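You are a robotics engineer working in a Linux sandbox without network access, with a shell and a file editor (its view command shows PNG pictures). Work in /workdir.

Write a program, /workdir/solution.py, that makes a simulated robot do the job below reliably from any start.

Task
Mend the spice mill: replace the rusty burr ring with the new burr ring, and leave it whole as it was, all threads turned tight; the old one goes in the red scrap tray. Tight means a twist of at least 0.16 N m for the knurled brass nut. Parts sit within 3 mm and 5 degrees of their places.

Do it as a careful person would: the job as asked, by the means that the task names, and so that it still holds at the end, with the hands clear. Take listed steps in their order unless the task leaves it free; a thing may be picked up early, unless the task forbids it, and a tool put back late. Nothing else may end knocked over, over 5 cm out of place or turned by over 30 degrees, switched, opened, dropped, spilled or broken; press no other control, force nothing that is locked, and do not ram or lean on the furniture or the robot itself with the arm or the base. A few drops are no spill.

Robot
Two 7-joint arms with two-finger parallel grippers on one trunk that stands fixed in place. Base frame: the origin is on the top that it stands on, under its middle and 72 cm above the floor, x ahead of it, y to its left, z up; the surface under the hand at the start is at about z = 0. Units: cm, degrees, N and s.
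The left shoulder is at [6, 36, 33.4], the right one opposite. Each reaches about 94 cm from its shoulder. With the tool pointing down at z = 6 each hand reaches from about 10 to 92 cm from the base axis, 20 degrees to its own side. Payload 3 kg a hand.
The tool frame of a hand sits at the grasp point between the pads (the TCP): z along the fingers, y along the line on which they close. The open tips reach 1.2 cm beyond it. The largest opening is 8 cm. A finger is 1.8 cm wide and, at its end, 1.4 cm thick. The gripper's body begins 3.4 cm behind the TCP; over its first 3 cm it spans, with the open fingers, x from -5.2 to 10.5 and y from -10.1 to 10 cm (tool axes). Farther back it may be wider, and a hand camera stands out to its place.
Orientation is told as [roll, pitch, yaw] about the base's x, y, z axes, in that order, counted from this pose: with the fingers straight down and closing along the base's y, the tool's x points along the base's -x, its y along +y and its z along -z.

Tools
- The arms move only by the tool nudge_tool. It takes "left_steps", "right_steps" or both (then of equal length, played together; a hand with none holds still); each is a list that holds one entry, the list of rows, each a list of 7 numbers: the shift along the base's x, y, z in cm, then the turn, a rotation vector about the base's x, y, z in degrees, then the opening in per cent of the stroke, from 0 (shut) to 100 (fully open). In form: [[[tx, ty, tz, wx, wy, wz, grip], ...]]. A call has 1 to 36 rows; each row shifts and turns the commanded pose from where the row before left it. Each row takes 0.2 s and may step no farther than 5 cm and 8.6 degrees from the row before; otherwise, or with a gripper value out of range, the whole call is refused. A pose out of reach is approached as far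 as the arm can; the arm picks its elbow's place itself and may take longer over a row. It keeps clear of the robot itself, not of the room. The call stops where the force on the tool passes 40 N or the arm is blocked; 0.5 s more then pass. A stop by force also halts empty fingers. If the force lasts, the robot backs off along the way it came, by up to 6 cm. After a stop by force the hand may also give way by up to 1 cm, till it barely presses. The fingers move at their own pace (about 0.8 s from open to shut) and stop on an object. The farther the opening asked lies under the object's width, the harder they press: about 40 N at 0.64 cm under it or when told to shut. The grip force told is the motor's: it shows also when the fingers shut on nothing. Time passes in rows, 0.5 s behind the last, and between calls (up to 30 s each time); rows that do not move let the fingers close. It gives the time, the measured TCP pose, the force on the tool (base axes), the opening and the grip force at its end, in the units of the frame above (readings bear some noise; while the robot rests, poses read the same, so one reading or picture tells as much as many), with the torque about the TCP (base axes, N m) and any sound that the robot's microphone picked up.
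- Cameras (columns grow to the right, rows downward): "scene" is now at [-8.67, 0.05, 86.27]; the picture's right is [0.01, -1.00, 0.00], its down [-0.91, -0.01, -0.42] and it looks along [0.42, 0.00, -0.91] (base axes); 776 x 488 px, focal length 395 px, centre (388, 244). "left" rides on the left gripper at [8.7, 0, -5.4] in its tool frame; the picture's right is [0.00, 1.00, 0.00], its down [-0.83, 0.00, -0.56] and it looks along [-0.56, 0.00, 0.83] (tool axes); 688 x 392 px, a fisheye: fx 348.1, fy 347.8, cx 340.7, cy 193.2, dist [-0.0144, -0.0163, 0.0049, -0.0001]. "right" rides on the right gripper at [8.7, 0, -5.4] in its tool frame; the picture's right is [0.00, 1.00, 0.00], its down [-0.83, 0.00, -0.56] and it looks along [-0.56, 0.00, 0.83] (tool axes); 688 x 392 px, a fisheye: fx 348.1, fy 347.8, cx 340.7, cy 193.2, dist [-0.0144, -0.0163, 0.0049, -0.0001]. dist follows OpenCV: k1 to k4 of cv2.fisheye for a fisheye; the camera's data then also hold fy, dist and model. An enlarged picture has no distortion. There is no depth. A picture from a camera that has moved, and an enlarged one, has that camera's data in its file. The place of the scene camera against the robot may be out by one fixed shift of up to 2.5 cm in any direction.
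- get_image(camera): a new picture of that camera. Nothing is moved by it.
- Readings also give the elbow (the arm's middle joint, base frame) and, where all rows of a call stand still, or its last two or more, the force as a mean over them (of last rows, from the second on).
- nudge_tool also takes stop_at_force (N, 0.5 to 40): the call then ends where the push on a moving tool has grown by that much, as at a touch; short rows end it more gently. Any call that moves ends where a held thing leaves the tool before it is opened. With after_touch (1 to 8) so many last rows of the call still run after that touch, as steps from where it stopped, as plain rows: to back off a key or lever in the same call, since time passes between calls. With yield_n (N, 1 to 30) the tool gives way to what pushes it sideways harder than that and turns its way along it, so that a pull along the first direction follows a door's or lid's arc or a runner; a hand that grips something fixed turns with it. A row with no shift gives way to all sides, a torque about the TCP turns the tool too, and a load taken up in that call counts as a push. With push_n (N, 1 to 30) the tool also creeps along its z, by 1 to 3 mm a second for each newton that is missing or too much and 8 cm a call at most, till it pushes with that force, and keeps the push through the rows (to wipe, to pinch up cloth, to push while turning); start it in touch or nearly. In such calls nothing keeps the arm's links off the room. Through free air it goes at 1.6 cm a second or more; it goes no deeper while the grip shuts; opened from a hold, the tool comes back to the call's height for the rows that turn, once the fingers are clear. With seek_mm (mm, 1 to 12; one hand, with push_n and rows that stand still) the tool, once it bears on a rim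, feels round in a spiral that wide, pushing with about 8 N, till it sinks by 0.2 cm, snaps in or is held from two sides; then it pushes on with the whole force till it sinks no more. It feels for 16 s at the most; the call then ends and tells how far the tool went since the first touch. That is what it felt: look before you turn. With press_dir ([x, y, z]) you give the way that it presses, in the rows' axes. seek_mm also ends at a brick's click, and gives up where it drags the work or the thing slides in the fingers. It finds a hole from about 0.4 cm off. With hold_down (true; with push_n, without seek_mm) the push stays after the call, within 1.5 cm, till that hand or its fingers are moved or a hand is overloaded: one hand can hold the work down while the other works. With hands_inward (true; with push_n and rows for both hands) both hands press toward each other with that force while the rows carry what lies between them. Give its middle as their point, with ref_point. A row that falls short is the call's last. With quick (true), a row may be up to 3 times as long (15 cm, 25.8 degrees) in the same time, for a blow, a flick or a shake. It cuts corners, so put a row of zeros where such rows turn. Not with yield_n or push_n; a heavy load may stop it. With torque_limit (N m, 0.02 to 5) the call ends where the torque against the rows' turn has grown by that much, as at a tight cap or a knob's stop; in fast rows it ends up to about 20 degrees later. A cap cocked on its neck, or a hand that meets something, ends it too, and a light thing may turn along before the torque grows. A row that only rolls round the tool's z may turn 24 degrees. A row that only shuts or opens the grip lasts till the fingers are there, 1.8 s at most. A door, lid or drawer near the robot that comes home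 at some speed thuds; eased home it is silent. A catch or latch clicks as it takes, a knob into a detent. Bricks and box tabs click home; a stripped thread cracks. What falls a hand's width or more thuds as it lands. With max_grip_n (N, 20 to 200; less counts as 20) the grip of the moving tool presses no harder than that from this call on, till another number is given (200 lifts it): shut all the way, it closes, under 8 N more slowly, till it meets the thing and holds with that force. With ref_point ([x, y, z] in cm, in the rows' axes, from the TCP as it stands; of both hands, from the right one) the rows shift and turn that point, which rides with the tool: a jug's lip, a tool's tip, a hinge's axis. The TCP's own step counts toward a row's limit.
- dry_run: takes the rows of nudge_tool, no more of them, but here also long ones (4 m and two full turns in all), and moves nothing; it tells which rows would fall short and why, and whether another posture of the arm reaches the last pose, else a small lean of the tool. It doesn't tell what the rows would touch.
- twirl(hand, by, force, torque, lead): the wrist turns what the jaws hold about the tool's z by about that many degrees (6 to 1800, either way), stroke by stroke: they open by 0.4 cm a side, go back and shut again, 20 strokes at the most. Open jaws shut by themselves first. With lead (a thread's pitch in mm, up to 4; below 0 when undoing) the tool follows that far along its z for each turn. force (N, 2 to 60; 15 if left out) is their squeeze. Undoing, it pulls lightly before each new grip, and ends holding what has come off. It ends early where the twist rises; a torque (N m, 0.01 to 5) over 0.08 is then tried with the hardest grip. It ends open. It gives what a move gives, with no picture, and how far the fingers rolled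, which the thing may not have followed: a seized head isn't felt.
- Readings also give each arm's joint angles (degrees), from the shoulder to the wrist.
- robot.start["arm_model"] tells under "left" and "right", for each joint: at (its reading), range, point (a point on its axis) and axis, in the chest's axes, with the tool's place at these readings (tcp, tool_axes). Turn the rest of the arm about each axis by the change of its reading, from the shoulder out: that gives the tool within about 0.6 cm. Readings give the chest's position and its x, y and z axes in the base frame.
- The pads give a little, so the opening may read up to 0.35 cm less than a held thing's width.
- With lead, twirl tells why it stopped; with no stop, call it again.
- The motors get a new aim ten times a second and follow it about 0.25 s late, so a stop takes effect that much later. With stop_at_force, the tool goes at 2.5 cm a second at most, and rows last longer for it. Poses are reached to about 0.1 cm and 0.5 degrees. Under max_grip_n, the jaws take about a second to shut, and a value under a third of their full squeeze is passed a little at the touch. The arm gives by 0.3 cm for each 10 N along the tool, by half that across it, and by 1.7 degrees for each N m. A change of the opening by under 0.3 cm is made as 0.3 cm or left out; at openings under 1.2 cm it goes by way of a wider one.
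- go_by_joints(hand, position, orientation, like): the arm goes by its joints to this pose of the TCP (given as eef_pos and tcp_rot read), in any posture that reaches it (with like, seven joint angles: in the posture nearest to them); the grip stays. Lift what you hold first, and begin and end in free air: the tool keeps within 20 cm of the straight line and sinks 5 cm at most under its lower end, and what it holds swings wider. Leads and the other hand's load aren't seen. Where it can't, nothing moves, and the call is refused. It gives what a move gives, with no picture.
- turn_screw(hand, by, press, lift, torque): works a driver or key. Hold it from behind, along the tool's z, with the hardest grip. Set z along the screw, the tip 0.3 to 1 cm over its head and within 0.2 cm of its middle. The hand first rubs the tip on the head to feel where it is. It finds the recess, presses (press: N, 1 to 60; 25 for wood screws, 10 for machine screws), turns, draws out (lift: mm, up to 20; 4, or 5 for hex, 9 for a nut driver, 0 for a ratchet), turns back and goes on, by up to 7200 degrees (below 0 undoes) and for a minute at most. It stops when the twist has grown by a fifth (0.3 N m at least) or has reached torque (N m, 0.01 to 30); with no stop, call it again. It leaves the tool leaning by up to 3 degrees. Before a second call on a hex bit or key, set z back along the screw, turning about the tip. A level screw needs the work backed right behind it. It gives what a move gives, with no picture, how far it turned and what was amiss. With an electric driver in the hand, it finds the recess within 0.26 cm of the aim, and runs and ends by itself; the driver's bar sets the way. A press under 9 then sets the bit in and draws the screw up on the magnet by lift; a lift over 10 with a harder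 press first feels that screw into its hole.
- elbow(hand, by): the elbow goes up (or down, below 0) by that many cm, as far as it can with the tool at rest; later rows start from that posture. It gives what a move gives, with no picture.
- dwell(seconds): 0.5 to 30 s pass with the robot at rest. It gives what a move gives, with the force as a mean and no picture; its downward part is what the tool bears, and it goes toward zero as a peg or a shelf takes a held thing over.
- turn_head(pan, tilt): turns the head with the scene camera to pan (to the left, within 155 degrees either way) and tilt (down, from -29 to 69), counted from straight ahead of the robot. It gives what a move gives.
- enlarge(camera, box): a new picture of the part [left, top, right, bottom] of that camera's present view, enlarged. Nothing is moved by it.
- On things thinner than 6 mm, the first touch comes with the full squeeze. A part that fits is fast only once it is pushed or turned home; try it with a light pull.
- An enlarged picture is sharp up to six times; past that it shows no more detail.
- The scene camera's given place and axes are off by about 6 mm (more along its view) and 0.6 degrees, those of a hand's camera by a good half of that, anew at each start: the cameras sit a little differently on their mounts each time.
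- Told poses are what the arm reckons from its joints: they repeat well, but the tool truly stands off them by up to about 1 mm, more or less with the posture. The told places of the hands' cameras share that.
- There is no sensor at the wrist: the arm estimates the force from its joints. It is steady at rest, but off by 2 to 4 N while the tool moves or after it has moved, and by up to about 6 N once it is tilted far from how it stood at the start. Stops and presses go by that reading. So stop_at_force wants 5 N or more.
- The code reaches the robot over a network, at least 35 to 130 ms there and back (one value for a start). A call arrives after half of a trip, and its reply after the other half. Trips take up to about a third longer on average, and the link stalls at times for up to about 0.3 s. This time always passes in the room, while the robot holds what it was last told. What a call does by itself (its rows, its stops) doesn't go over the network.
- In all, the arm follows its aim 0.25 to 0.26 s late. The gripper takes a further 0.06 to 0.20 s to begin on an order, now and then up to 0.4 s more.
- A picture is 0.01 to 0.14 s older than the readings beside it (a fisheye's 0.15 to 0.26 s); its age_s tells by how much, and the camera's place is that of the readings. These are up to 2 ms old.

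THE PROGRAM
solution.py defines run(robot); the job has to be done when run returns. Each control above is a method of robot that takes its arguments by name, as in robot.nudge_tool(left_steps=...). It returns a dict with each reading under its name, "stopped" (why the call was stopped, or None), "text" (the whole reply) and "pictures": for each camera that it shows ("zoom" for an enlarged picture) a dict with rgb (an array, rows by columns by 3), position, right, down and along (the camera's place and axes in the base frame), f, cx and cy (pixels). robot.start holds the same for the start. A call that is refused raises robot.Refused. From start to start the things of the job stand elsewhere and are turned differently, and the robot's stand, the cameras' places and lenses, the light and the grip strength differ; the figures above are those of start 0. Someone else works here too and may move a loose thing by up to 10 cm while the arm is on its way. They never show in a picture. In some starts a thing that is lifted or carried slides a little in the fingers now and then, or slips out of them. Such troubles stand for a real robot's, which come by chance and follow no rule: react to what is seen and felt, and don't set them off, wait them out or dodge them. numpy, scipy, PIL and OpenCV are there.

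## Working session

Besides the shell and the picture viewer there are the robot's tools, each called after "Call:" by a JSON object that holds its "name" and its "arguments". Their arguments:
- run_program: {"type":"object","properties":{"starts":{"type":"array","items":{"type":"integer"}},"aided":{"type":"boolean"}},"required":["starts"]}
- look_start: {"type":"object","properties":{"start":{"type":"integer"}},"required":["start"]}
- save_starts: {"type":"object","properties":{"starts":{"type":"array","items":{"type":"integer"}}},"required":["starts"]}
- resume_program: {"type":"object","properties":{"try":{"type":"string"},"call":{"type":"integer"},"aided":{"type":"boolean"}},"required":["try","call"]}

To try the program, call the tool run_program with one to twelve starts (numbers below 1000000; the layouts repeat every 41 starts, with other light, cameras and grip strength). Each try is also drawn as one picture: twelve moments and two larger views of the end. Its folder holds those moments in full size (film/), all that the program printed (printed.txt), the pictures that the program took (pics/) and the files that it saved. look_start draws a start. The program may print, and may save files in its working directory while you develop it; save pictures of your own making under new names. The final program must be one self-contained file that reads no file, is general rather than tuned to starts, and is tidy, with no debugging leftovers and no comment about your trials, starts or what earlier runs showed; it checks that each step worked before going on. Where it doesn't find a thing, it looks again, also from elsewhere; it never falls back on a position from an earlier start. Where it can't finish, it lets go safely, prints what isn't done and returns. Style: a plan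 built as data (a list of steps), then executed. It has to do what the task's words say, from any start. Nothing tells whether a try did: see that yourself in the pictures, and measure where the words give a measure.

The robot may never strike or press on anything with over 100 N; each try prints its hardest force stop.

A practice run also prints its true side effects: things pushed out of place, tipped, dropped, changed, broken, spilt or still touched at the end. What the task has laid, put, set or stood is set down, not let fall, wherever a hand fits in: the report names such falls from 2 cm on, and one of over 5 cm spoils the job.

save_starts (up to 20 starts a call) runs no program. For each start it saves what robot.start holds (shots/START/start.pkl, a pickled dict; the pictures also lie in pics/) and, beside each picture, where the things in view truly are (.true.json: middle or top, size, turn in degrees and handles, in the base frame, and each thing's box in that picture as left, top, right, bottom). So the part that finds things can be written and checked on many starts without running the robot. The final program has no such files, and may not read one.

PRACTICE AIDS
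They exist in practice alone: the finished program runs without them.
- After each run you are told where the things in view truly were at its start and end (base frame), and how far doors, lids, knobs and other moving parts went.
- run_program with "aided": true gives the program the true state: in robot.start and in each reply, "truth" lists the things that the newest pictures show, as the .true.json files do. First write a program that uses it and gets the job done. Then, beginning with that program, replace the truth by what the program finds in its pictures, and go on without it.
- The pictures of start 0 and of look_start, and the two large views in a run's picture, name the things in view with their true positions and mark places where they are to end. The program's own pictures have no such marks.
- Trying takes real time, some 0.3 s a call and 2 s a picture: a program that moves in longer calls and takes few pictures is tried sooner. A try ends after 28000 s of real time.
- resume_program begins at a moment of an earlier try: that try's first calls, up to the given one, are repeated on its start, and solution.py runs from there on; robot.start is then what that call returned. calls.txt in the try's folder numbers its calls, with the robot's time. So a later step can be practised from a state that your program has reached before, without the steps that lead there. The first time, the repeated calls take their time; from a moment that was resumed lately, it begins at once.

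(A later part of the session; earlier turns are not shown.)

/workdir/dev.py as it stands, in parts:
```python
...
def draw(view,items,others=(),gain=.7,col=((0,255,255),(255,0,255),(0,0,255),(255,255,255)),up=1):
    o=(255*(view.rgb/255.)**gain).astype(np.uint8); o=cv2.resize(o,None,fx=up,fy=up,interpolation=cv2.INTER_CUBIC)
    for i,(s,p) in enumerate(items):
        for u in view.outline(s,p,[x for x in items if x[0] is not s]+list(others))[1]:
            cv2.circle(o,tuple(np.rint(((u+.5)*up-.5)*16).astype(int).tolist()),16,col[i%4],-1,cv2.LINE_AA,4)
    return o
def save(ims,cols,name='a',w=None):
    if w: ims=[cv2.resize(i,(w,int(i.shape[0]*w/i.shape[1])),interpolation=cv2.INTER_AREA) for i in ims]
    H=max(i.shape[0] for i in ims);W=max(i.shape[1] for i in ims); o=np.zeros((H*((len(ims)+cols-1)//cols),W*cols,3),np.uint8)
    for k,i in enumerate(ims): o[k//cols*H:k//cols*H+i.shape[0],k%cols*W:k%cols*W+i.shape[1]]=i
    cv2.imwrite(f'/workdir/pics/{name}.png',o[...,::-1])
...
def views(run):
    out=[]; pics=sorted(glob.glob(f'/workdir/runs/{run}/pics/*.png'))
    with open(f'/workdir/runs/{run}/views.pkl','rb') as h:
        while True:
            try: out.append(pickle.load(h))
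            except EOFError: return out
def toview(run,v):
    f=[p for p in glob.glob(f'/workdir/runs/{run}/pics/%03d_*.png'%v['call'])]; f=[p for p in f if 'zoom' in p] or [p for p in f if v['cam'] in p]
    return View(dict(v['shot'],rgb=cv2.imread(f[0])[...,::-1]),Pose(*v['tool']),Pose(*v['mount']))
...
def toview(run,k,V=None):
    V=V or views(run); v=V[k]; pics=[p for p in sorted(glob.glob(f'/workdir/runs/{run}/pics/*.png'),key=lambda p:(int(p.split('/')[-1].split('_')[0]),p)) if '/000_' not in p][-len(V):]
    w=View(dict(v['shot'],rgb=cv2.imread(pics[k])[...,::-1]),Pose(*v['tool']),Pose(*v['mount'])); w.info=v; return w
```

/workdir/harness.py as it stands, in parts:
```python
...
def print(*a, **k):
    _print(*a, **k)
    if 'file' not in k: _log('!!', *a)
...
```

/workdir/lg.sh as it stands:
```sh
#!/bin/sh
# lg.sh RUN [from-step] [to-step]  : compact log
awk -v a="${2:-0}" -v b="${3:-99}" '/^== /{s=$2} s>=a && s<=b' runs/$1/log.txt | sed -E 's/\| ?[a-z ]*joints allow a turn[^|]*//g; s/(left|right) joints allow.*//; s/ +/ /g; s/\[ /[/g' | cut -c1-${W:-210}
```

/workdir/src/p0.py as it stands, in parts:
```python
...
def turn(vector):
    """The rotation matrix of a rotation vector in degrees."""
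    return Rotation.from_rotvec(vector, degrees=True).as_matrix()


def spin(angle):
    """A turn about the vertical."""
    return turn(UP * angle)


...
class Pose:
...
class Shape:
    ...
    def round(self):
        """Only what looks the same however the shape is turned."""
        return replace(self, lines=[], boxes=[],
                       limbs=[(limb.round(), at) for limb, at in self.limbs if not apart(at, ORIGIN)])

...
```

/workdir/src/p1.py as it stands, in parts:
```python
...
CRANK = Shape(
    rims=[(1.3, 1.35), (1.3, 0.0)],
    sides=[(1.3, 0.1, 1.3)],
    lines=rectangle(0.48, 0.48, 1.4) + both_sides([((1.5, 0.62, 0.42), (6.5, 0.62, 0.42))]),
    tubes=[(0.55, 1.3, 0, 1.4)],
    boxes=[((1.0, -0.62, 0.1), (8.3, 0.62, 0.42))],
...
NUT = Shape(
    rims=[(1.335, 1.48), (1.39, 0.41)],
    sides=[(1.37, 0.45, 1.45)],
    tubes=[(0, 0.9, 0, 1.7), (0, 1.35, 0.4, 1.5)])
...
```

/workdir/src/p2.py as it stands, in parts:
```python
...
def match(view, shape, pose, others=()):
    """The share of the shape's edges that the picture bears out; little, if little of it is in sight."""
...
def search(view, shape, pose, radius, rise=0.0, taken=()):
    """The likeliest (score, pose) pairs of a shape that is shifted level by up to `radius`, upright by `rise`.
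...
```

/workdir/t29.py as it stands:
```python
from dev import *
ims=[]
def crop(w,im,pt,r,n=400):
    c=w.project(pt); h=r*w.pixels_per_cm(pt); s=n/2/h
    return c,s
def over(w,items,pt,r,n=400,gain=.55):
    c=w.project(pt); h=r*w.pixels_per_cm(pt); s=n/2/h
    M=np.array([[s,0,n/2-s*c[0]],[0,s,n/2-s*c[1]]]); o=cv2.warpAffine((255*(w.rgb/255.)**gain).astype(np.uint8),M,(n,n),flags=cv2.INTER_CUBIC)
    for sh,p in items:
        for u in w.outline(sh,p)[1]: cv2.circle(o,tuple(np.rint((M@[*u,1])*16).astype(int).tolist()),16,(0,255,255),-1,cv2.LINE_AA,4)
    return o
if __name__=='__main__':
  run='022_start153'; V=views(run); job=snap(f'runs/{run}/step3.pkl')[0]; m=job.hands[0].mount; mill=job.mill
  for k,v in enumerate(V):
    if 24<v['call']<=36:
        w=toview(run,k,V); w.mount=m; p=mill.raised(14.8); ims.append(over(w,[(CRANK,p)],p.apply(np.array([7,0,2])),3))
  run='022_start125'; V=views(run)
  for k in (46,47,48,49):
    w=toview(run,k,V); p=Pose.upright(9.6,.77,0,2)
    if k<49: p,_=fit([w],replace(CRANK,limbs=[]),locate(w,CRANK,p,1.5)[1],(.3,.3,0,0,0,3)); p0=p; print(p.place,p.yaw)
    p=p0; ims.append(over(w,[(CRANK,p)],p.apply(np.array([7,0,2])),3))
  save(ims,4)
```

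```bash
cd /workdir; W=250 ./lg.sh 031_start106 6 10 | grep  'truth\|!!\|==\|>\( ins\| pick\| hunt\| reco\)\|hold:\|  -> \|seek' | cut -c1-250 | head -70
```

```text
== 6 put the rusty ring in the scrap tray calls 116
 truth green spi [16.9, -5.2, 8.6] -32.0; new burr [31.8, -18.5, 1.1] 102.0; brass hop [36.9, -8.0, 2.7] 26.0; steel cra [21.9, -29.6, 1.9] -90.0; knurled b [27.8, 3.1, 1.0] -158.0; scrap [48.5, -32.1, 0.4] -29.0; leaflet [56.2, -2.3, 13.3] -56.0; re
> pick left rusty ring 
 hold: tcp in part (-0.03 0.05 2.65|-52.7^45.0) tilt 45.0
> hunt tray (48.50 -32.50 0.00|-30.0^0.0) 
 hold: tcp in part (-0.04 0.06 2.65|-53.3^45.0) tilt 45.0
== 7 put the new ring in the mill calls 142
 truth green spi [16.9, -5.2, 8.6] -32.0; new burr [31.8, -18.5, 1.1] 102.0; brass hop [36.9, -8.0, 2.7] 26.0; steel cra [21.9, -29.6, 1.9] -90.0; knurled b [27.8, 3.1, 1.0] -158.0; scrap [48.5, -32.2, 0.4] -29.0; leaflet [56.2, -2.3, 13.3] -56.0; re
> pick left new ring 
 hold: tcp in part (0.02 -0.06 2.44|-82.1^45.0) tilt 45.0
 hold: tcp in part (0.03 -0.04 2.48|-81.5^45.0) tilt 45.0
> insert left (16.89 -5.18 9.00|-32.2^0.0)
 hold: tcp in part (0.03 -0.05 2.48|-81.7^45.0) tilt 45.0
== 8 put the hopper back calls 169
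 truth green spi [16.9, -5.2, 8.6] -32.0; new burr [16.8, -5.2, 10.1] 148.0; brass hop [36.9, -8.0, 2.7] 26.0; steel cra [21.9, -29.6, 1.9] -90.0; knurled b [27.8, 3.1, 1.0] -158.0; scrap [48.5, -32.2, 0.4] -29.0; leaflet [56.2, -2.3, 13.3] -56.0; re
> pick left hopper 
 hold: tcp in part (-0.01 0.01 5.42|-30.0^0.0) tilt 0.0
 hold: tcp in part (-0.01 0.02 5.42|-30.0^0.0) tilt -0.0
> insert left (16.89 -5.18 9.00|-32.2^0.0)
 hold: tcp in part (-0.01 0.02 5.42|-30.0^0.0) tilt -0.0
== 9 put the crank back calls 198
 truth green spi [16.9, -5.2, 8.6] -32.0; new burr [16.9, -5.2, 10.1] 148.0; brass hop [16.9, -5.2, 11.7] -37.0; steel cra [21.9, -29.6, 1.9] -90.0; knurled b [27.8, 3.1, 1.0] -158.0; scrap [48.5, -32.2, 0.4] -29.0; leaflet [56.2, -2.3, 13.3] -56.0; 
> pick left crank 
 hold: tcp in part (0.01 0.00 1.56|-12.0^0.0) tilt -0.0
 hold: tcp in part (0.13 -0.05 1.35|-13.6^0.0) tilt 0.0
> insert left (16.89 -5.18 14.80|-32.2^0.0)
 hold: tcp in part (0.14 -0.06 1.32|-13.9^0.0) tilt 0.0
 #221 t495 nudge l {'push_n': 8, 'seek_mm': 3} [17.02, -5.37, 17.53] [-0.1, -0.3, -46.7] F [-2.0, 2.0, 0.9] gap 2.35 the left tool went since the first touch: [-0.01, -0.02, -0.01] | stopped in row 3 (left hand): it sank and bears again, or is held f
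 #224 t503 nudge l {'push_n': 8, 'seek_mm': 3} [17.01, -5.34, 17.57] [0.2, -0.4, -43.5] F [1.7, 0.4, -0.4] gap 2.35 the left tool went since the first touch: [-0.01, 0.02, 0.02] | stopped in row 3 (left hand): it sank and bears again, or is held from
 #227 t511 nudge l {'push_n': 8, 'seek_mm': 3} [16.99, -5.36, 17.52] [0.0, -0.5, -48.6] F [1.1, -0.3, -0.3] gap 2.35 the left tool went since the first touch: [0.01, 0.03, 0.01] | stopped in row 3 (left hand): it sank and bears again, or is held from
 #230 t518 nudge l {'push_n': 8, 'seek_mm': 3} [17.03, -5.35, 17.57] [0.2, -0.1, -42.3] F [-1.5, 1.4, 0.6] gap 2.35 the left tool went since the first touch: [0.0, -0.03, 0.0] | stopped in row 3 (left hand): it sank and bears again, or is held from t
 #233 t525 nudge l {'push_n': 8, 'seek_mm': 3} [16.97, -5.35, 17.5] [0.0, -0.8, -51.3] F [0.6, 1.0, -0.6] gap 2.35 the left tool went since the first touch: [-0.03, -0.02, -0.01] | stopped in row 3 (left hand): it sank and bears again, or is held fro
!! put the crank back: the crank does not go home
 hold: tcp in part (0.05 -0.06 1.39|-13.8^0.0) tilt 0.0
> insert left (16.89 -5.18 14.80|-32.2^0.0)
 hold: tcp in part (0.09 -0.06 1.37|-12.9^2.9) tilt -2.7
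 #245 t542 nudge l {'push_n': 8, 'seek_mm': 3} [16.99, -5.38, 17.51] [-1.1, -3.0, -45.8] F [-3.4, 1.2, 0.8] gap 2.35 the left tool went since the first touch: [0.0, 0.0, 0.01] | stopped in row 3 (left hand): it sank and bears again, or is held from t
 #248 t549 nudge l {'push_n': 8, 'seek_mm': 3} [17.01, -5.32, 17.5] [-1.3, -2.9, -43.4] F [-2.4, 2.1, 1.0] gap 2.35 the left tool went since the first touch: [0.0, -0.01, 0.0] | stopped in row 3 (left hand): it sank and bears again, or is held from t
 #251 t557 nudge l {'push_n': 8, 'seek_mm': 3} [16.98, -5.31, 17.49] [-1.1, -3.2, -48.0] F [1.1, 0.0, -0.7] gap 2.35 the left tool went since the first touch: [0.0, 0.03, 0.01] | stopped in row 3 (left hand): it sank and bears again, or is held from 
 #254 t564 nudge l {'push_n': 8, 'seek_mm': 3} [16.99, -5.36, 17.53] [-0.8, -2.7, -40.9] F [-3.2, 2.8, 0.8] gap 2.35 the left tool went since the first touch: [-0.01, -0.04, -0.01] | stopped in row 3 (left hand): it sank and bears again, or is held f
 #257 t577 nudge l {'push_n': 8, 'seek_mm': 3} [16.95, -5.21, 16.75] [-0.8, -4.5, -53.6] F [0.3, -1.1, -1.0] gap 2.35 the left tool went since the first touch: [-0.02, 0.12, -0.71] | stopped in row 3 (left hand): it sank and bears again, or is held f
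!! put the crank back: the crank does not go home
 hold: tcp in part (0.14 -0.08 1.32|-11.8^8.0) tilt -7.9
> insert left (16.89 -5.18 14.80|-32.2^0.0)
 hold: tcp in part (0.25 -0.07 1.27|-11.5^10.3) tilt -9.9
 #269 t596 nudge l {'push_n': 8, 'seek_mm': 3} [16.97, -5.15, 17.42] [-2.9, -9.8, -44.4] F [0.4, 1.2, 0.1] gap 2.35 the left tool went since the first touch: [-0.01, 0.17, -0.14] | stopped in row 3 (left hand): it sank and bears again, or is held fro
 #272 t603 nudge l {'push_n': 8, 'seek_mm': 3} [16.97, -5.13, 17.43] [-3.4, -10.6, -42.0] F [1.1, 0.0, -0.8] gap 2.35 the left tool went since the first touch: [-0.02, 0.18, -0.11] | stopped in row 3 (left hand): it sank and bears again, or is held f
 #275 t610 nudge l {'push_n': 8, 'seek_mm': 3} [16.92, -5.1, 16.91] [-3.4, -10.0, -48.8] F [0.7, -1.0, 0.5] gap 2.35 the left tool went since the first touch: [-0.03, 0.19, -0.61] | stopped in row 3 (left hand): it sank and bears again, or is held fr
 #278 t618 nudge l {'push_n': 8, 'seek_mm': 3} [16.91, -5.1, 16.86] [-3.3, -10.6, -45.4] F [0.3, 0.5, 0.4] gap 2.35 the left tool went since the first touch: [-0.01, -0.01, -0.06] | stopped in row 3 (left hand): it sank and bears again, or is held fr
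 #281 t626 nudge l {'push_n': 8, 'seek_mm': 3} [16.91, -5.08, 16.65] [-3.3, -10.8, -47.8] F [2.5, 1.1, -2.2] gap 2.35 the left tool went since the first touch: [-0.03, 0.06, -0.22] | stopped in row 3 (left hand): it sank and bears again, or is held f
!! put the crank back: the crank does not go home
 hold: tcp in part (0.22 -0.06 1.28|-12.7^10.3) tilt -9.9
> insert left (16.89 -5.18 14.80|-32.2^0.0)
 hold: tcp in part (0.21 -0.06 1.29|-12.8^10.3) tilt -9.9
 #293 t645 nudge l {'push_n': 8, 'seek_mm': 3} [16.93, -5.09, 16.92] [-3.3, -10.4, -46.5] F [-1.1, -0.9, -2.8] gap 2.35 the left tool went since the first touch: [-0.04, 0.18, -0.58] | stopped in row 3 (left hand): it sank and bears again, or is held
 #296 t652 nudge l {'push_n': 8, 'seek_mm': 3} [16.96, -5.09, 16.84] [-3.2, -10.5, -43.9] F [-0.3, 0.4, -0.3] gap 2.35 the left tool went since the first touch: [-0.01, 0.0, -0.13] | stopped in row 3 (left hand): it sank and bears again, or is held f
 #299 t663 nudge l {'push_n': 8, 'seek_mm': 3} [16.9, -5.1, 16.41] [-3.2, -10.5, -48.1] F [0.7, 0.5, -0.8] gap 2.35 the left tool went since the first touch: [-0.03, 0.01, -0.34] | stopped in row 3 (left hand): it sank and bears again, or is held fro
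== 10 screw the nut on tight calls 303
 truth green spi [16.9, -5.1, 8.6] -28.0; new burr [16.9, -5.2, 10.1] 152.0; brass hop [16.9, -5.2, 11.7] -33.0; steel cra [20.2, -7.0, 16.4] -28.0^5; knurled b [27.8, 3.1, 1.0] -158.0; scrap [48.5, -32.2, 0.4] -29.0; leaflet [56.2, -2.3, 13.3] -56.0
> pick left nut 
!! screw the nut on tight: the nut has slipped out of the fingers
> recover nut
> hunt nut (27.88 3.06 10.12|-150.0^0.3) 
> pick left nut 
!! screw the nut on tight: the left hand cannot get at the nut
> pick left nut 
!! screw the nut on tight: the left hand cannot get at the nut
> pick left nut 
!! screw the nut on tight: the left hand cannot get at the nut
> pick left nut 
```

```bash
cd /workdir; W=200 ./lg.sh 031_start106 10 10 | grep -v 'enlarge\|get_image\|dwell\|match\|evid' | head -40; W=200 ./lg.sh 031_start106 9 9 | grep -v 'enlarge\|get_image\|dwell\|evid' | head -42
```

```text
== 10 screw the nut on tight calls 303
 truth green spi [16.9, -5.1, 8.6] -28.0; new burr [16.9, -5.2, 10.1] 152.0; brass hop [16.9, -5.2, 11.7] -33.0; steel cra [20.2, -7.0, 16.4] -28.0^5; knurled b [27.8, 3.1, 1.0] -158.0; scrap [48.5, -
> bring left nut 
> pick left nut 
 #304 t669 nudge l [16.87, -5.09, 26.07] [-3.2, -10.5, -48.1] F [0.4, -0.1, -2.5] gap 4.46 
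 #305 t671 go_by l [27.87, 3.11, 17.44] [0.2, 0.2, 0.1] F [-1.0, 0.0, -0.7] gap 4.46 q [49 -10 8 156 2 33 55] d1 
 #306 t672 go_by l [27.94, 3.06, 11.46] [0.2, 0.1, 0.0] F [0.3, 0.2, -0.2] gap 4.46 q [48 1 8 157 -1 22 57] d2 
 locate (27.89 3.11 0.00|-150.0^0.0) r3 -> (27.85 3.09 0.05|-150.0^0.0) q 0.73
 #309 t678 nudge l {'stop_at_force': 7.0} [27.92, 3.13, 2.14] [-0.2, -0.2, 0.0] F [-1.4, 0.3, -0.9] gap 4.46 
 fit (27.85 3.09 0.00|-150.0^0.0) -> (27.98 3.07 -0.08|-150.0^0.0)
 #312 t680 nudge l {'stop_at_force': 7.0} [27.89, 3.01, 1.34] [-0.2, -0.2, 0.0] F [-1.2, 0.9, -0.8] gap 4.46 
 #313 t681 nudge l [27.95, 3.05, 1.32] [0.0, 0.2, 0.0] F [-0.6, 1.1, -1.1] gap 2.55 
 #314 t683 nudge l [27.89, 3.06, 11.52] [-0.1, 0.3, 0.0] F [-1.0, -0.1, -2.1] gap 0.0 stopped in row 7 (left hand): the held thing left the tool; the commanded pose is now the measured one
!! screw the nut on tight: the nut has slipped out of the fingers
> recover nut
> hunt nut (27.88 3.06 10.12|-150.0^0.3) 
> identify nut 
 locate (27.88 3.06 0.00|-0.0^0.0) r15 -> (27.88 3.49 -0.10|-0.0^0.0) q 0.82
 locate_tipped lean 90 r15 -> (41.23 -0.89 1.35|79.2^90.0) q 0.98
 locate_tipped lean 180 r15 -> (27.87 3.48 1.68|-0.0^0.0) q 0.44
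 -> (39.60 -0.58 1.33|79.4^90.0) lean 90 way 79 q 0.90
> bring left nut 
> pick left nut 
 #317 t696 cpu10.1 nudge l [27.89, 3.06, 11.49] [-0.1, 0.3, 0.0] F [-1.0, -0.1, -1.9] gap 4.51 
!! screw the nut on tight: the left hand cannot get at the nut
> bring left nut 
> pick left nut 
 #318 t697 nudge l [27.89, 3.06, 11.49] [-0.1, 0.3, 0.0] F [-1.0, -0.1, -1.9] gap 4.51 
!! screw the nut on tight: the left hand cannot get at the nut
> bring left nut 
> pick left nut 
 #319 t698 nudge l [27.89, 3.06, 11.49] [-0.1, 0.3, 0.0] F [-1.0, -0.1, -1.9] gap 4.51 
!! screw the nut on tight: the left hand cannot get at the nut
> bring left nut 
> pick left nut 
 #320 t699 nudge l [27.89, 3.06, 11.49] [-0.1, 0.3, 0.0] F [-1.0, -0.1, -2.0] gap 4.51 
!! screw the nut on tight: the left hand cannot get at the nut
> bring left nut 
> pick left nut 
 #321 t700 nudge l [27.89, 3.06, 11.49] [-0.1, 0.3, 0.0] F [-1.0, -0.1, -1.9] gap 4.51 
== 9 put the crank back calls 198
 truth green spi [16.9, -5.2, 8.6] -32.0; new burr [16.9, -5.2, 10.1] 148.0; brass hop [16.9, -5.2, 11.7] -37.0; steel cra [21.9, -29.6, 1.9] -90.0; knurled b [27.8, 3.1, 1.0] -158.0; scrap [48.5, -32
> bring left crank 
> pick left crank 
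 #199 t462 nudge l [16.89, -5.15, 24.45] [0.3, 0.3, -62.4] F [-0.3, 0.4, -0.6] gap 4.44 
 #200 t465 go_by l [22.0, -25.96, 11.42] [0.1, 0.1, -102.0] F [-0.3, 0.8, -1.3] gap 4.44 q [74 32 2 107 -2 41 -25] d2 
 locate (21.96 -25.96 0.00|-90.2^0.0) r3 -> (21.93 -25.89 -0.17|-90.0^0.0) q 0.68
 #203 t472 cpu1.7 nudge l {'stop_at_force': 7.0} [21.95, -25.96, 2.08] [0.1, 0.1, -102.4] F [0.6, 1.3, 0.0] gap 4.44 
 fit (21.93 -25.89 0.00|-90.0^0.0) -> (21.92 -25.93 -0.16|-90.3^0.0)
 match 0.83
 #206 t474 nudge l {'stop_at_force': 7.0} [21.95, -26.0, 1.43] [-0.4, 0.0, -102.5] F [0.7, 1.0, -0.7] gap 4.44 
 #207 t475 nudge l [21.94, -25.99, 1.42] [-0.4, 0.0, -102.4] F [1.2, 0.8, -0.6] gap 2.44 
 #208 t477 nudge l [21.98, -25.94, 11.45] [-0.5, 0.1, -102.4] F [-1.0, 0.3, -1.5] gap 2.44 
> check_hold left
 fit (21.96 -25.93 10.02|-90.4^0.5) -> (21.96 -25.93 9.86|-90.4^0.5)
 fit (21.96 -25.93 9.86|-90.4^0.5) -> (21.96 -25.94 9.86|-90.4^0.3)
 match 0.85
 hold: tcp in part (0.01 0.00 1.56|-12.0^0.0) tilt -0.0
 #211 t481 go_by l [16.85, -5.21, 26.4] [0.0, 0.1, -43.9] F [0.0, 0.2, -0.5] gap 2.35 q [87 -16 -12 147 -4 49 34] d4 
> check_hold left
 fit (16.85 -5.21 24.80|-32.0^0.1) -> (16.78 -5.10 25.01|-30.4^0.1)
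 fit (16.78 -5.10 25.01|-30.4^0.1) -> (16.76 -5.09 25.04|-30.1^0.6)
 match 0.40
 hold: tcp in part (0.13 -0.05 1.35|-13.6^0.0) tilt 0.0
 locate (16.89 -5.18 0.00|-32.2^0.0) r3 -> (16.89 -5.17 0.02|-32.2^0.0) q 0.69
> insert left (16.89 -5.18 14.80|-32.2^0.0)
 #216 t487 nudge l {'stop_at_force': 7.0} [17.07, -5.17, 18.69] [0.2, 0.1, -46.0] F [1.6, 0.2, -1.0] gap 2.35 
> check_hold left
 fit (16.99 -5.05 17.35|-32.4^0.2) -> (16.98 -5.04 17.38|-32.1^0.2)
 fit (16.98 -5.04 17.38|-32.1^0.2) -> (16.97 -5.04 17.36|-32.7^1.7)
 match 0.34
 hold: tcp in part (0.14 -0.06 1.32|-13.9^0.0) tilt 0.0
 #219 t489 nudge l {'stop_at_force': 7.0} [16.97, -5.31, 17.76] [-0.2, -0.1, -46.1] F [0.7, -0.1, -1.7] gap 2.35 
 #220 t491 nudge l {'stop_at_force': 7.0} [17.02, -5.36, 17.55] [-0.2, -0.2, -46.1] F [1.1, 0.3, 0.9] gap 2.35 stopped in row 4 (left hand): the force on the tool changed by as much as was asked; the 
 #221 t495 nudge l {'push_n': 8, 'seek_mm': 3} [17.02, -5.37, 17.53] [-0.1, -0.3, -46.7] F [-2.0, 2.0, 0.9] gap 2.35 the left tool went since the first touch: [-0.01, -0.02, -0.01] | stopped in row 3 
 #222 t496 nudge l {'stop_at_force': 7.0} [17.04, -5.36, 17.79] [0.4, 0.1, -43.5] F [-0.1, 1.1, -2.3] gap 2.35 
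 #223 t497 nudge l {'stop_at_force': 7.0} [17.02, -5.37, 17.57] [0.3, 0.1, -43.6] F [-0.3, 0.5, -0.1] gap 2.35 stopped in row 4 (left hand): the force on the tool changed by as much as was asked; the 
 #224 t503 nudge l {'push_n': 8, 'seek_mm': 3} [17.01, -5.34, 17.57] [0.2, -0.4, -43.5] F [1.7, 0.4, -0.4] gap 2.35 the left tool went since the first touch: [-0.01, 0.02, 0.02] | stopped in row 3 (le
 #225 t504 nudge l {'stop_at_force': 7.0} [16.97, -5.29, 17.78] [-0.1, 0.1, -48.7] F [-0.5, 0.5, -2.3] gap 2.35 
 #226 t505 nudge l {'stop_at_force': 7.0} [16.99, -5.38, 17.53] [-0.1, 0.0, -48.7] F [-1.0, 0.9, -0.6] gap 2.35 stopped in row 5 (left hand): the force on the tool changed by as much as was asked; the
 #227 t511 nudge l {'push_n': 8, 'seek_mm': 3} [16.99, -5.36, 17.52] [0.0, -0.5, -48.6] F [1.1, -0.3, -0.3] gap 2.35 the left tool went since the first touch: [0.01, 0.03, 0.01] | stopped in row 3 (le
 #228 t512 nudge l {'stop_at_force': 7.0} [16.99, -5.25, 17.82] [-0.2, 0.2, -41.3] F [0.1, -0.2, -3.1] gap 2.35 
```

```bash
cd /workdir; cat > t45.py <<'E'
from t29 import *
run='031_start106'; V=views(run); K={v['call']:k for k,v in enumerate(V)}
ims=[]
w=toview(run,K[316],V); ims.append(draw(w,[(NUT,Pose(np.array([41.23,-.89,1.35]),spin(79.2)@turn([0,90,0])))]))
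ims.append(over(w,[(NUT,Pose(np.array([41.23,-.89,1.35]),spin(79.2)@turn([0,90,0])))],np.array([41,0,1.3]),4))
for c in (210,213,218,237):
    k=K[c] if c in K else K[min(x for x in K if x>c)]; w=toview(run,k,V); p=Pose(*V[k]['load'][1:]); ims.append(draw(w,[(CRANK,p)]))
save(ims,3,w=500)
E
python t45.py
```

```text
(no output)
```

View /workdir/pics/a.png

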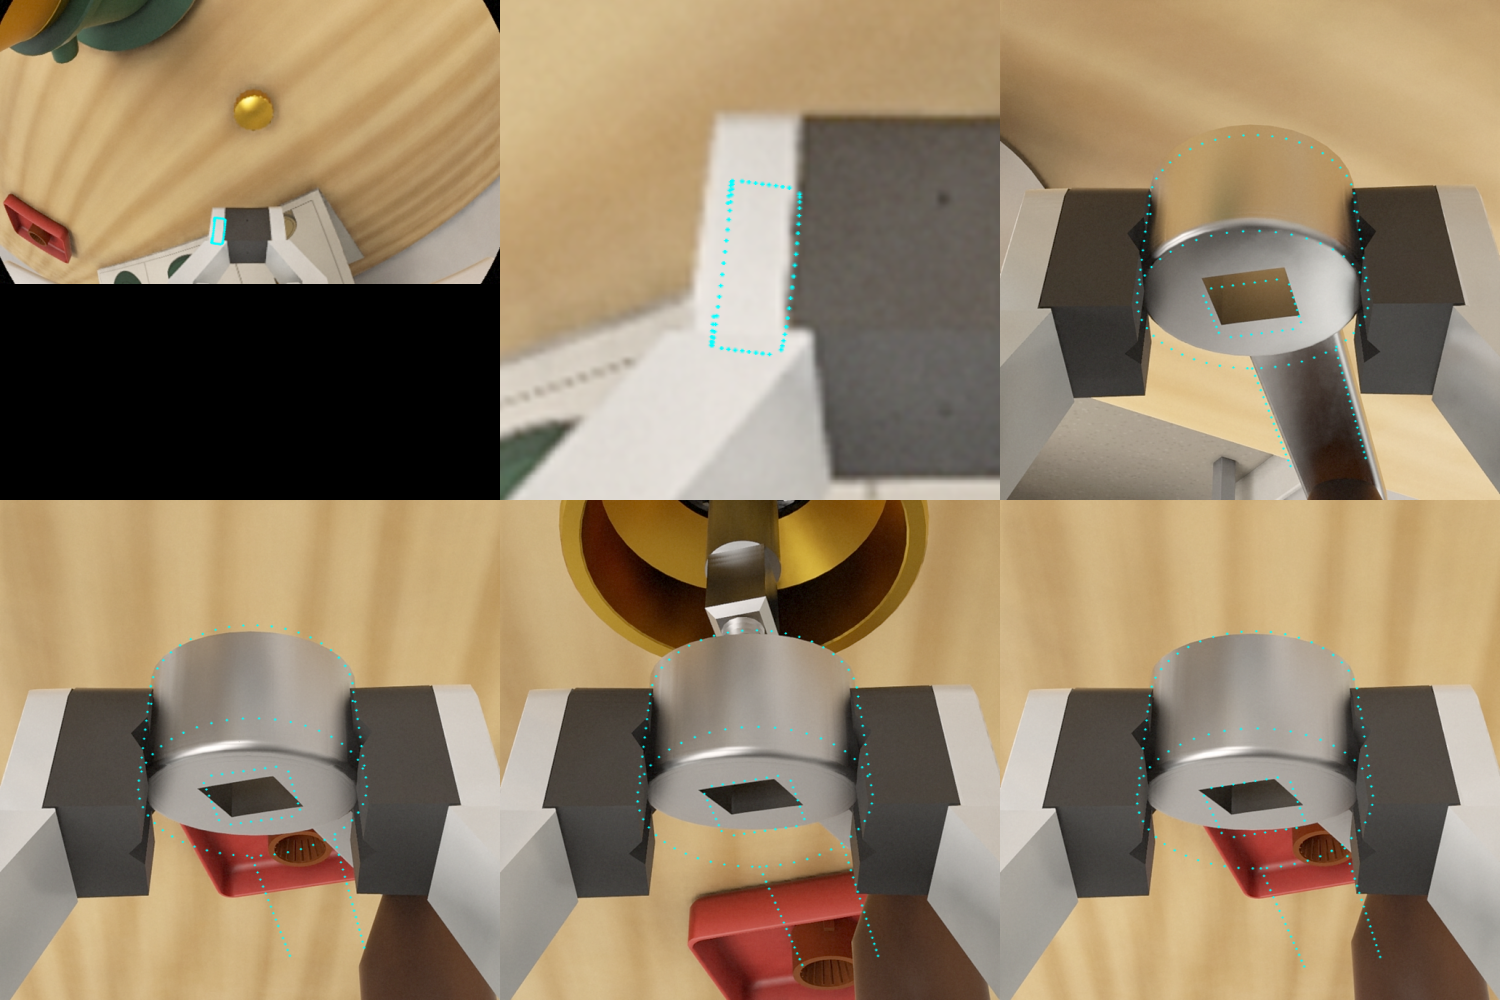

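```bash
cd /workdir; cat > t46.py <<'E'
import glob,re,collections
import numpy as np
S=collections.defaultdict(list)
for f in sorted(glob.glob('runs/02[46]_*/log.txt')+glob.glob('runs/031_*/log.txt')):
    L=open(f).read().split('\n'); part=None
    for i,l in enumerate(L):
        m=re.match(r'> pick \w+ (.*?) *$',l)
        if m: part=m.group(1)
        if l.startswith('> check_hold'):
            for j in range(i+1,i+7):
                m=re.match(r'\s+match ([\d.]+)',L[j])
                if m: S[part].append((float(m.group(1)),f[5:-8],int(re.search(r'#(\d+)',L[i+1]).group(1)))); break
for p,v in S.items():
    a=np.array([x[0] for x in v]); print(p,len(a),np.percentile(a,[5,25,50,75]).round(2),sorted(v)[:12])
E
python t46.py
```

```text
nut 83 [0.74 0.79 0.81 0.84] [(0.69, '031_start113', 54), (0.71, '024_start189', 58), (0.72, '024_start189', 54), (0.72, '031_start104', 59), (0.74, '024_start189', 237), (0.74, '031_start113', 315), (0.75, '024_start159', 53), (0.75, '031_start103', 228), (0.75, '031_start116', 53), (0.76, '024_start159', 56), (0.76, '031_start113', 62), (0.77, '024_start159', 295)]
crank 91 [0.45 0.74 0.79 0.83] [(0.34, '031_start106', 218), (0.39, '031_start106', 242), (0.4, '031_start106', 213), (0.4, '031_start106', 237), (0.43, '031_start106', 285), (0.48, '031_start106', 290), (0.49, '031_start106', 261), (0.51, '031_start106', 266), (0.62, '024_start140', 77), (0.62, '031_start116', 251), (0.63, '024_start159', 81), (0.67, '031_start116', 76)]
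hopper 85 [0.76 0.8  0.82 0.83] [(0.73, '026_start153', 457), (0.74, '031_start103', 97), (0.75, '031_start113', 263), (0.76, '031_start105', 97), (0.76, '031_start113', 268), (0.77, '024_start189', 183), (0.77, '031_start101', 226), (0.77, '031_start102', 103), (0.78, '024_start189', 188), (0.78, '031_start102', 99), (0.78, '031_start106', 106), (0.78, '031_start113', 259)]
rusty ring 53 [0.63 0.67 0.7  0.71] [(0.55, '024_start159', 137), (0.62, '031_start113', 120), (0.62, '031_start116', 130), (0.64, '031_start101', 146), (0.64, '031_start103', 127), (0.64, '031_start113', 124), (0.64, '031_start113', 144), (0.65, '024_start191', 126), (0.65, '031_start105', 120), (0.66, '031_start105', 127), (0.67, '031_start101', 122), (0.67, '031_start106', 136)]
new ring 78 [0.65 0.7  0.74 0.77] [(0.62, '031_start105', 213), (0.63, '031_start105', 158), (0.65, '024_start191', 144), (0.65, '024_start191', 166), (0.65, '026_start153', 386), (0.66, '024_start191', 147), (0.66, '031_start103', 145), (0.67, '024_start140', 176), (0.67, '031_start115', 203), (0.68, '026_start153', 381), (0.68, '031_start102', 147), (0.68, '031_start108', 210)]
```

```bash
cd /workdir; for r in 113 115 116; do echo $r;  W=170 ./lg.sh 031_start$r 3 4 | grep -v 'enlarge\|get_image\|dwell\|evid\|go_by\|twirl\|locate_t' | grep -B7 -A12 'slid in' | grep -v nudge | head -34; done
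```

```text
113
 match 0.69
 hold: tcp in part (-0.18 -0.10 1.52|-150.0^0.0) tilt -0.0
> park left
> check_hold left
 fit (18.99 -10.97 9.98|150.2^0.1) -> (19.50 -11.00 9.35|150.2^0.1)
 fit (19.50 -11.00 9.35|150.2^0.1) -> (19.53 -10.99 9.33|150.2^0.7)
 match 0.80
!! unscrew the nut: the nut has slid in the fingers
> park left
> check_hold left
 fit (16.02 -10.98 10.04|60.1^0.2) -> (16.05 -11.14 9.93|60.1^0.2)
 fit (16.05 -11.14 9.93|60.1^0.2) -> (16.06 -11.17 9.91|60.1^1.0)
 match 0.76
 hold: tcp in part (0.41 0.22 2.26|-150.0^0.0) tilt -0.0
> set_down left (16.00 -11.00 0.00|60.0^0.0)
 locate (16.00 -11.00 0.00|60.0^0.0) r3 -> (16.07 -10.82 -0.08|60.0^0.0) q 0.84
115
> check_hold left
 fit (26.17 -15.91 24.73|-118.6^0.1) -> (26.13 -16.53 24.34|-120.9^0.1)
 fit (26.13 -16.53 24.34|-120.9^0.1) -> (26.16 -16.40 24.37|-118.4^3.8)
 match 0.73
!! take off the crank: the crank has slid in the fingers
> park left
> check_hold left
 fit (40.01 15.96 10.02|-179.7^0.1) -> (40.33 16.11 10.21|-179.5^0.1)
 fit (40.33 16.11 10.21|-179.5^0.1) -> (40.40 16.15 10.25|-179.0^1.4)
 match 0.82
 hold: tcp in part (-0.22 -0.10 1.53|23.5^3.7) tilt -3.6
> set_down left (40.00 16.00 0.00|180.0^0.0)
 locate (40.00 16.00 0.00|180.0^0.0) r3 -> (40.12 16.00 -0.12|-179.6^0.0) q 0.70
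116
 match 0.67
 hold: tcp in part (-0.32 0.09 1.42|-15.1^8.5) tilt -8.5
> park left
> check_hold left
 fit (22.03 -29.00 9.94|-89.8^0.2) -> (21.95 -29.30 9.77|-87.2^0.2)
 fit (21.95 -29.30 9.77|-87.2^0.2) -> (22.06 -28.92 9.94|-88.7^4.2)
 match 0.73
!! take off the crank: the crank has slid in the fingers
> park left
> check_hold left
 fit (28.02 -29.02 9.99|-149.9^0.3) -> (28.02 -29.02 9.99|-142.9^0.3)
 fit (28.02 -29.02 9.99|-142.9^0.3) -> (28.10 -29.01 10.02|-144.0^1.1)
 match 0.73
 hold: tcp in part (-0.32 0.15 1.40|-23.3^12.7) tilt -12.7
> set_down left (28.00 -29.00 0.00|-150.0^0.0)
 locate (28.00 -29.00 0.00|-150.0^0.0) r3 -> (27.99 -28.98 -0.08|-151.1^0.0) q 0.74
```

```bash
cd /workdir; for r in 105 113; do echo $r;  W=190 ./lg.sh 031_start$r 7 7 | grep -v 'enlarge\|get_image\|dwell\|evid\|twirl\|locate_t' | grep -B16 -A12 'not closed' | head -34; done; W=190 ./lg.sh 031_start105 7 7 | grep -B6 'slipped'
```

```text
105
> set_down left (28.00 -32.00 0.00|30.0^0.0)
 #162 t468 nudge l {'stop_at_force': 7.0} [28.05, -32.01, 3.43] [-0.4, 0.0, 169.4] F [0.5, -1.6, -0.7] gap 4.07 
 #163 t470 nudge l {'stop_at_force': 7.0} [28.08, -32.04, 2.4] [0.0, 0.2, 169.1] F [-1.8, -0.2, 0.6] gap 4.07 stopped in row 7 (left hand): the force on the tool changed by as much as was as
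 #164 t471 nudge l [28.08, -32.03, 2.39] [-0.1, 0.2, 169.1] F [-1.6, -0.1, 0.2] gap 5.97 
 #165 t473 nudge l [28.05, -32.03, 12.52] [0.0, 0.2, 169.1] F [-0.6, -0.6, -1.4] gap 5.97 
 locate (28.00 -32.00 0.00|30.0^0.0) r3 -> (28.11 -32.08 -0.01|30.2^0.0) q 0.82
> pick left new ring 
 #168 t476 nudge l [28.04, -32.05, 12.5] [0.0, 0.2, 169.1] F [-0.5, -0.5, -1.6] gap 5.97 
 #169 t478 go_by l [30.83, -32.43, 12.66] [-0.6, 28.8, 160.7] F [0.6, -1.8, 0.6] gap 5.97 q [59 42 16 94 -56 41 -87] d0 
 #170 t479 go_by l [28.11, -32.05, 12.46] [0.3, 45.2, 142.9] F [2.9, -3.0, 0.8] gap 5.97 q [64 38 10 102 -92 28 -66] d1 
 locate (28.11 -32.08 0.00|30.2^0.0) r3 -> (28.18 -32.12 0.05|30.4^0.0) q 0.81
 #173 t483 nudge l {'stop_at_force': 7.0} [28.15, -32.07, 10.36] [0.2, 45.1, 142.9] F [2.3, -1.5, 3.2] gap 5.97 left hand out of reach, approached as far as the arm can: row 6 (row 6: the ar
 fit (28.18 -32.12 0.00|30.4^0.0) -> (28.15 -32.09 -0.03|30.5^0.0)
 match 0.78
 #176 t491 nudge l {'stop_at_force': 7.0} [28.16, -32.07, 10.37] [0.2, 45.1, 143.0] F [2.4, -1.5, 3.1] gap 5.97 
 #177 t492 nudge l [28.16, -32.07, 10.36] [0.2, 45.1, 143.0] F [2.4, -1.5, 3.2] gap 0.0 
!! put the new ring in the mill: the jaws have not closed on the new ring
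 #178 t493 nudge l [28.08, -32.04, 12.39] [0.2, 45.1, 143.0] F [1.3, -0.8, 1.2] gap 0.0 
> recover new ring
> hunt new ring (28.18 -32.12 0.00|30.4^0.0) 
> identify new ring 
 locate (28.18 -32.12 0.00|-0.0^0.0) r15 -> (28.20 -32.09 0.01|30.6^0.0) q 0.82
 -> (28.20 -32.09 0.01|30.6^0.0) lean 0 way 0 q 0.82
> bring left new ring 
> pick left new ring 
 #181 t511 cpu15.1 nudge l [28.09, -32.05, 12.46] [0.2, 45.1, 143.0] F [1.3, -1.8, 2.3] gap 6.0 
 #182 t516 cpu2.3 go_by l [28.21, -32.05, 12.32] [-0.2, -0.1, 173.1] F [0.3, 0.3, 0.2] gap 6.0 q [52 47 26 84 -23 54 -103] d1 
> identify new ring 
 locate (28.20 -32.09 0.00|-0.0^0.0) r4.672662530137316 -> (28.11 -32.05 -0.03|30.3^0.0) q 0.80
113
 hold: tcp in part (0.01 -0.01 2.43|-37.9^0.0) tilt 0.0
> set_down left (10.00 -17.00 0.00|-120.0^0.0)
 #176 t613 nudge l {'stop_at_force': 7.0} [9.99, -16.98, 3.4] [0.1, 0.2, -158.0] F [-1.4, 0.6, -0.1] gap 4.1 
 #177 t615 nudge l {'stop_at_force': 7.0} [10.05, -17.05, 2.44] [0.1, 0.1, -157.9] F [-0.3, 0.2, 2.0] gap 4.1 stopped in row 7 (left hand): the force on the tool changed by as much as was as
 #178 t616 nudge l [9.96, -17.0, 2.43] [0.1, 0.1, -157.9] F [0.3, -0.1, 1.1] gap 6.0 
 #179 t618 nudge l [10.0, -16.93, 12.35] [0.1, 0.1, -157.9] F [-1.2, -0.8, 0.6] gap 6.0 
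 locate (10.00 -17.00 0.00|-120.0^0.0) r3 -> (10.06 -17.01 0.02|-120.0^0.0) q 0.82
> pick left new ring 
 #182 t620 nudge l [9.99, -16.96, 12.34] [0.1, 0.1, -157.9] F [-1.0, -0.6, 0.6] gap 6.0 
 #183 t624 go_by l [10.03, -17.03, 12.44] [0.1, 44.8, -7.5] F [-0.7, 1.5, 1.3] gap 6.0 q [65 27 9 117 41 64 39] d2 
 locate (10.06 -17.01 0.00|-120.0^0.0) r3 -> (10.04 -17.03 0.01|-119.8^0.0) q 0.77
 #186 t626 nudge l {'stop_at_force': 7.0} [10.04, -17.03, 12.14] [0.0, 44.8, -7.7] F [-0.1, 0.8, 2.7] gap 6.0 left hand out of reach, approached as far as the arm can: row 2 (row 2: the arm 
 fit (10.04 -17.03 0.00|-119.8^0.0) -> (10.05 -17.05 -0.03|-119.8^0.0)
 match 0.77
 #189 t635 nudge l {'stop_at_force': 7.0} [10.04, -17.03, 12.14] [0.0, 44.8, -7.7] F [0.0, 0.7, 2.6] gap 6.0 
 #190 t636 nudge l [10.06, -17.03, 12.13] [0.2, 45.2, -7.2] F [0.9, 0.0, 1.9] gap 0.0 
!! put the new ring in the mill: the jaws have not closed on the new ring
> recover new ring
> hunt new ring (10.04 -17.03 0.00|-119.8^0.0) 
> identify new ring 
 locate (10.04 -17.03 0.00|-0.0^0.0) r15 -> (10.03 -17.08 0.04|-0.3^0.0) q 0.73
 -> (10.03 -17.08 0.04|-0.3^0.0) lean 0 way 0 q 0.73
> bring left new ring 
> pick left new ring 
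 #193 t654 cpu14.9 nudge l [10.05, -17.03, 12.12] [0.2, 45.2, -7.2] F [0.9, 0.0, 1.9] gap 6.0 
 #194 t658 cpu2.3 go_by l [10.0, -17.09, 12.38] [0.1, 22.1, 7.4] F [-0.1, 0.5, 0.5] gap 6.0 q [67 19 14 129 30 37 64] d1 
> identify new ring 
 locate (10.03 -17.08 0.00|-0.0^0.0) r4.672662530137316 -> (10.10 -16.99 0.01|60.2^0.0) q 0.71
 -> (10.10 -16.99 0.01|60.2^0.0) lean 0 way 0 q 0.71
 #140 enlarge left
 fit (29.76 -33.94 0.00|61.7^0.0) -> (29.69 -33.95 -0.06|61.4^0.0)
 match 0.79
 #141 t409 nudge l {'stop_at_force': 7.0} [29.74, -33.96, 2.32] [-0.3, -0.3, -170.6] F [-0.2, -2.1, 2.1] gap 6.0 
 #142 t411 nudge l [29.75, -33.97, 2.33] [-0.3, -0.3, -170.6] F [-0.1, -2.1, 2.1] gap 4.11 
 #143 t413 nudge l [29.72, -33.88, 12.41] [0.0, -0.2, -170.6] F [0.4, -0.6, -0.8] gap 1.53 stopped in row 7 (left hand): the held thing left the tool; the commanded pose is now the measured 
!! put the new ring in the mill: the new ring has slipped out of the fingers
```

```bash
cd /workdir; grep -h -B3 'out of reach, appr' runs/03[1]_*/log.txt runs/02[2-6]*/log.txt | grep 'go_by\|out of reach' | sed -E 's/ +/ /g; s/F \[[^]]*\]//' | cut -c1-330; grep -H REFUSED runs/031*/log.txt runs/02[2-6]*/log.txt | sed -E 's/ +/ /g; s/go_by_joints was refused: it found no way there; nothing moved//' | cut -c1-200
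```

```text
 #170 t479 go_by l [28.11, -32.05, 12.46] [0.3, 45.2, 142.9]  gap 5.97 q [ 64 38 10 102 -92 28 -66] d1 
 #173 t483 nudge l {'stop_at_force': 7.0} [28.15, -32.07, 10.36] [0.2, 45.1, 142.9]  gap 5.97 left hand out of reach, approached as far as the arm can: row 6 (row 6: the arm would meet the robot's body; short by 0.5 cm and 0.0 degrees)
 #84 t299 nudge l {'stop_at_force': 7.0} [19.0, -25.62, 11.67] [0.4, -5.3, -90.3]  gap 2.5 left hand out of reach, approached as far as the arm can: row 1 (row 1: the arm would meet the robot's body; short by 0.5 cm and 0.0 degrees)
 #183 t624 go_by l [10.03, -17.03, 12.44] [0.1, 44.8, -7.5]  gap 6.0 q [ 65 27 9 117 41 64 39] d2 
 #186 t626 nudge l {'stop_at_force': 7.0} [10.04, -17.03, 12.14] [0.0, 44.8, -7.7]  gap 6.0 left hand out of reach, approached as far as the arm can: row 2 (row 2: the arm would meet the robot's body; short by 0.5 cm and 0.0 degrees)
 REFUSED go_by_joints was refused: it found no way there; nothing moved [20.6 -9.7 48.3] [ 60. -15. 11. 112. 3. 82. -83.]
 #103 t342 nudge l [20.86, -10.34, 45.03] [-0.3, 0.0, -152.3]  gap 5.76 left hand out of reach, approached as far as the arm can: row 2 (row 2: the arm would meet the other arm; short by 0.5 cm and 0.0 degrees)
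 #52 t335 nudge l [23.25, -21.8, 25.36] [0.2, -0.1, 21.3]  gap 2.54 left hand out of reach, approached as far as the arm can: row 5 (row 5: the arm would meet the other arm; short by 0.8 cm and 0.0 degrees)
 #55 t338 nudge l [23.24, -21.8, 25.35] [0.2, -0.1, 21.3]  gap 2.54 left hand out of reach, approached as far as the arm can: row 1 (row 1: the arm would meet the other arm; short by 1.1 cm and 0.0 degrees)
 #51 t295 nudge l [21.74, -23.72, 22.53] [-0.5, -0.2, 21.7]  gap 2.55 left hand out of reach, approached as far as the arm can: row 3 (row 3: the arm would meet the other arm; short by 0.7 cm and 0.0 degrees)
 #54 t297 nudge l [21.74, -23.72, 22.5] [-0.5, -0.2, 21.7]  gap 2.55 left hand out of reach, approached as far as the arm can: row 1 (row 1: the arm would meet the other arm; short by 1.3 cm and 0.0 degrees)
runs/031_start106/log.txt: REFUSED  [ 19. -25.8 11.5] [ 70. 30. 8. 113. -5. 32. -10.]
runs/031_start116/log.txt: REFUSED  [20.6 -9.7 48.3] [ 60. -15. 11. 112. 3. 82. -83.]
runs/024_start140/log.txt: REFUSED 
runs/024_start140/log.txt: REFUSED 
runs/024_start140/log.txt: REFUSED 
runs/024_start159/log.txt: REFUSED 
runs/024_start159/log.txt: REFUSED 
runs/024_start159/log.txt: REFUSED 
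runs/024_start159/log.txt: REFUSED 
runs/025_start153/log.txt: REFUSED  [ 21.2 -10.5 12.5] [ 19. 41. 64. 120. -53. 79. -186.]
```

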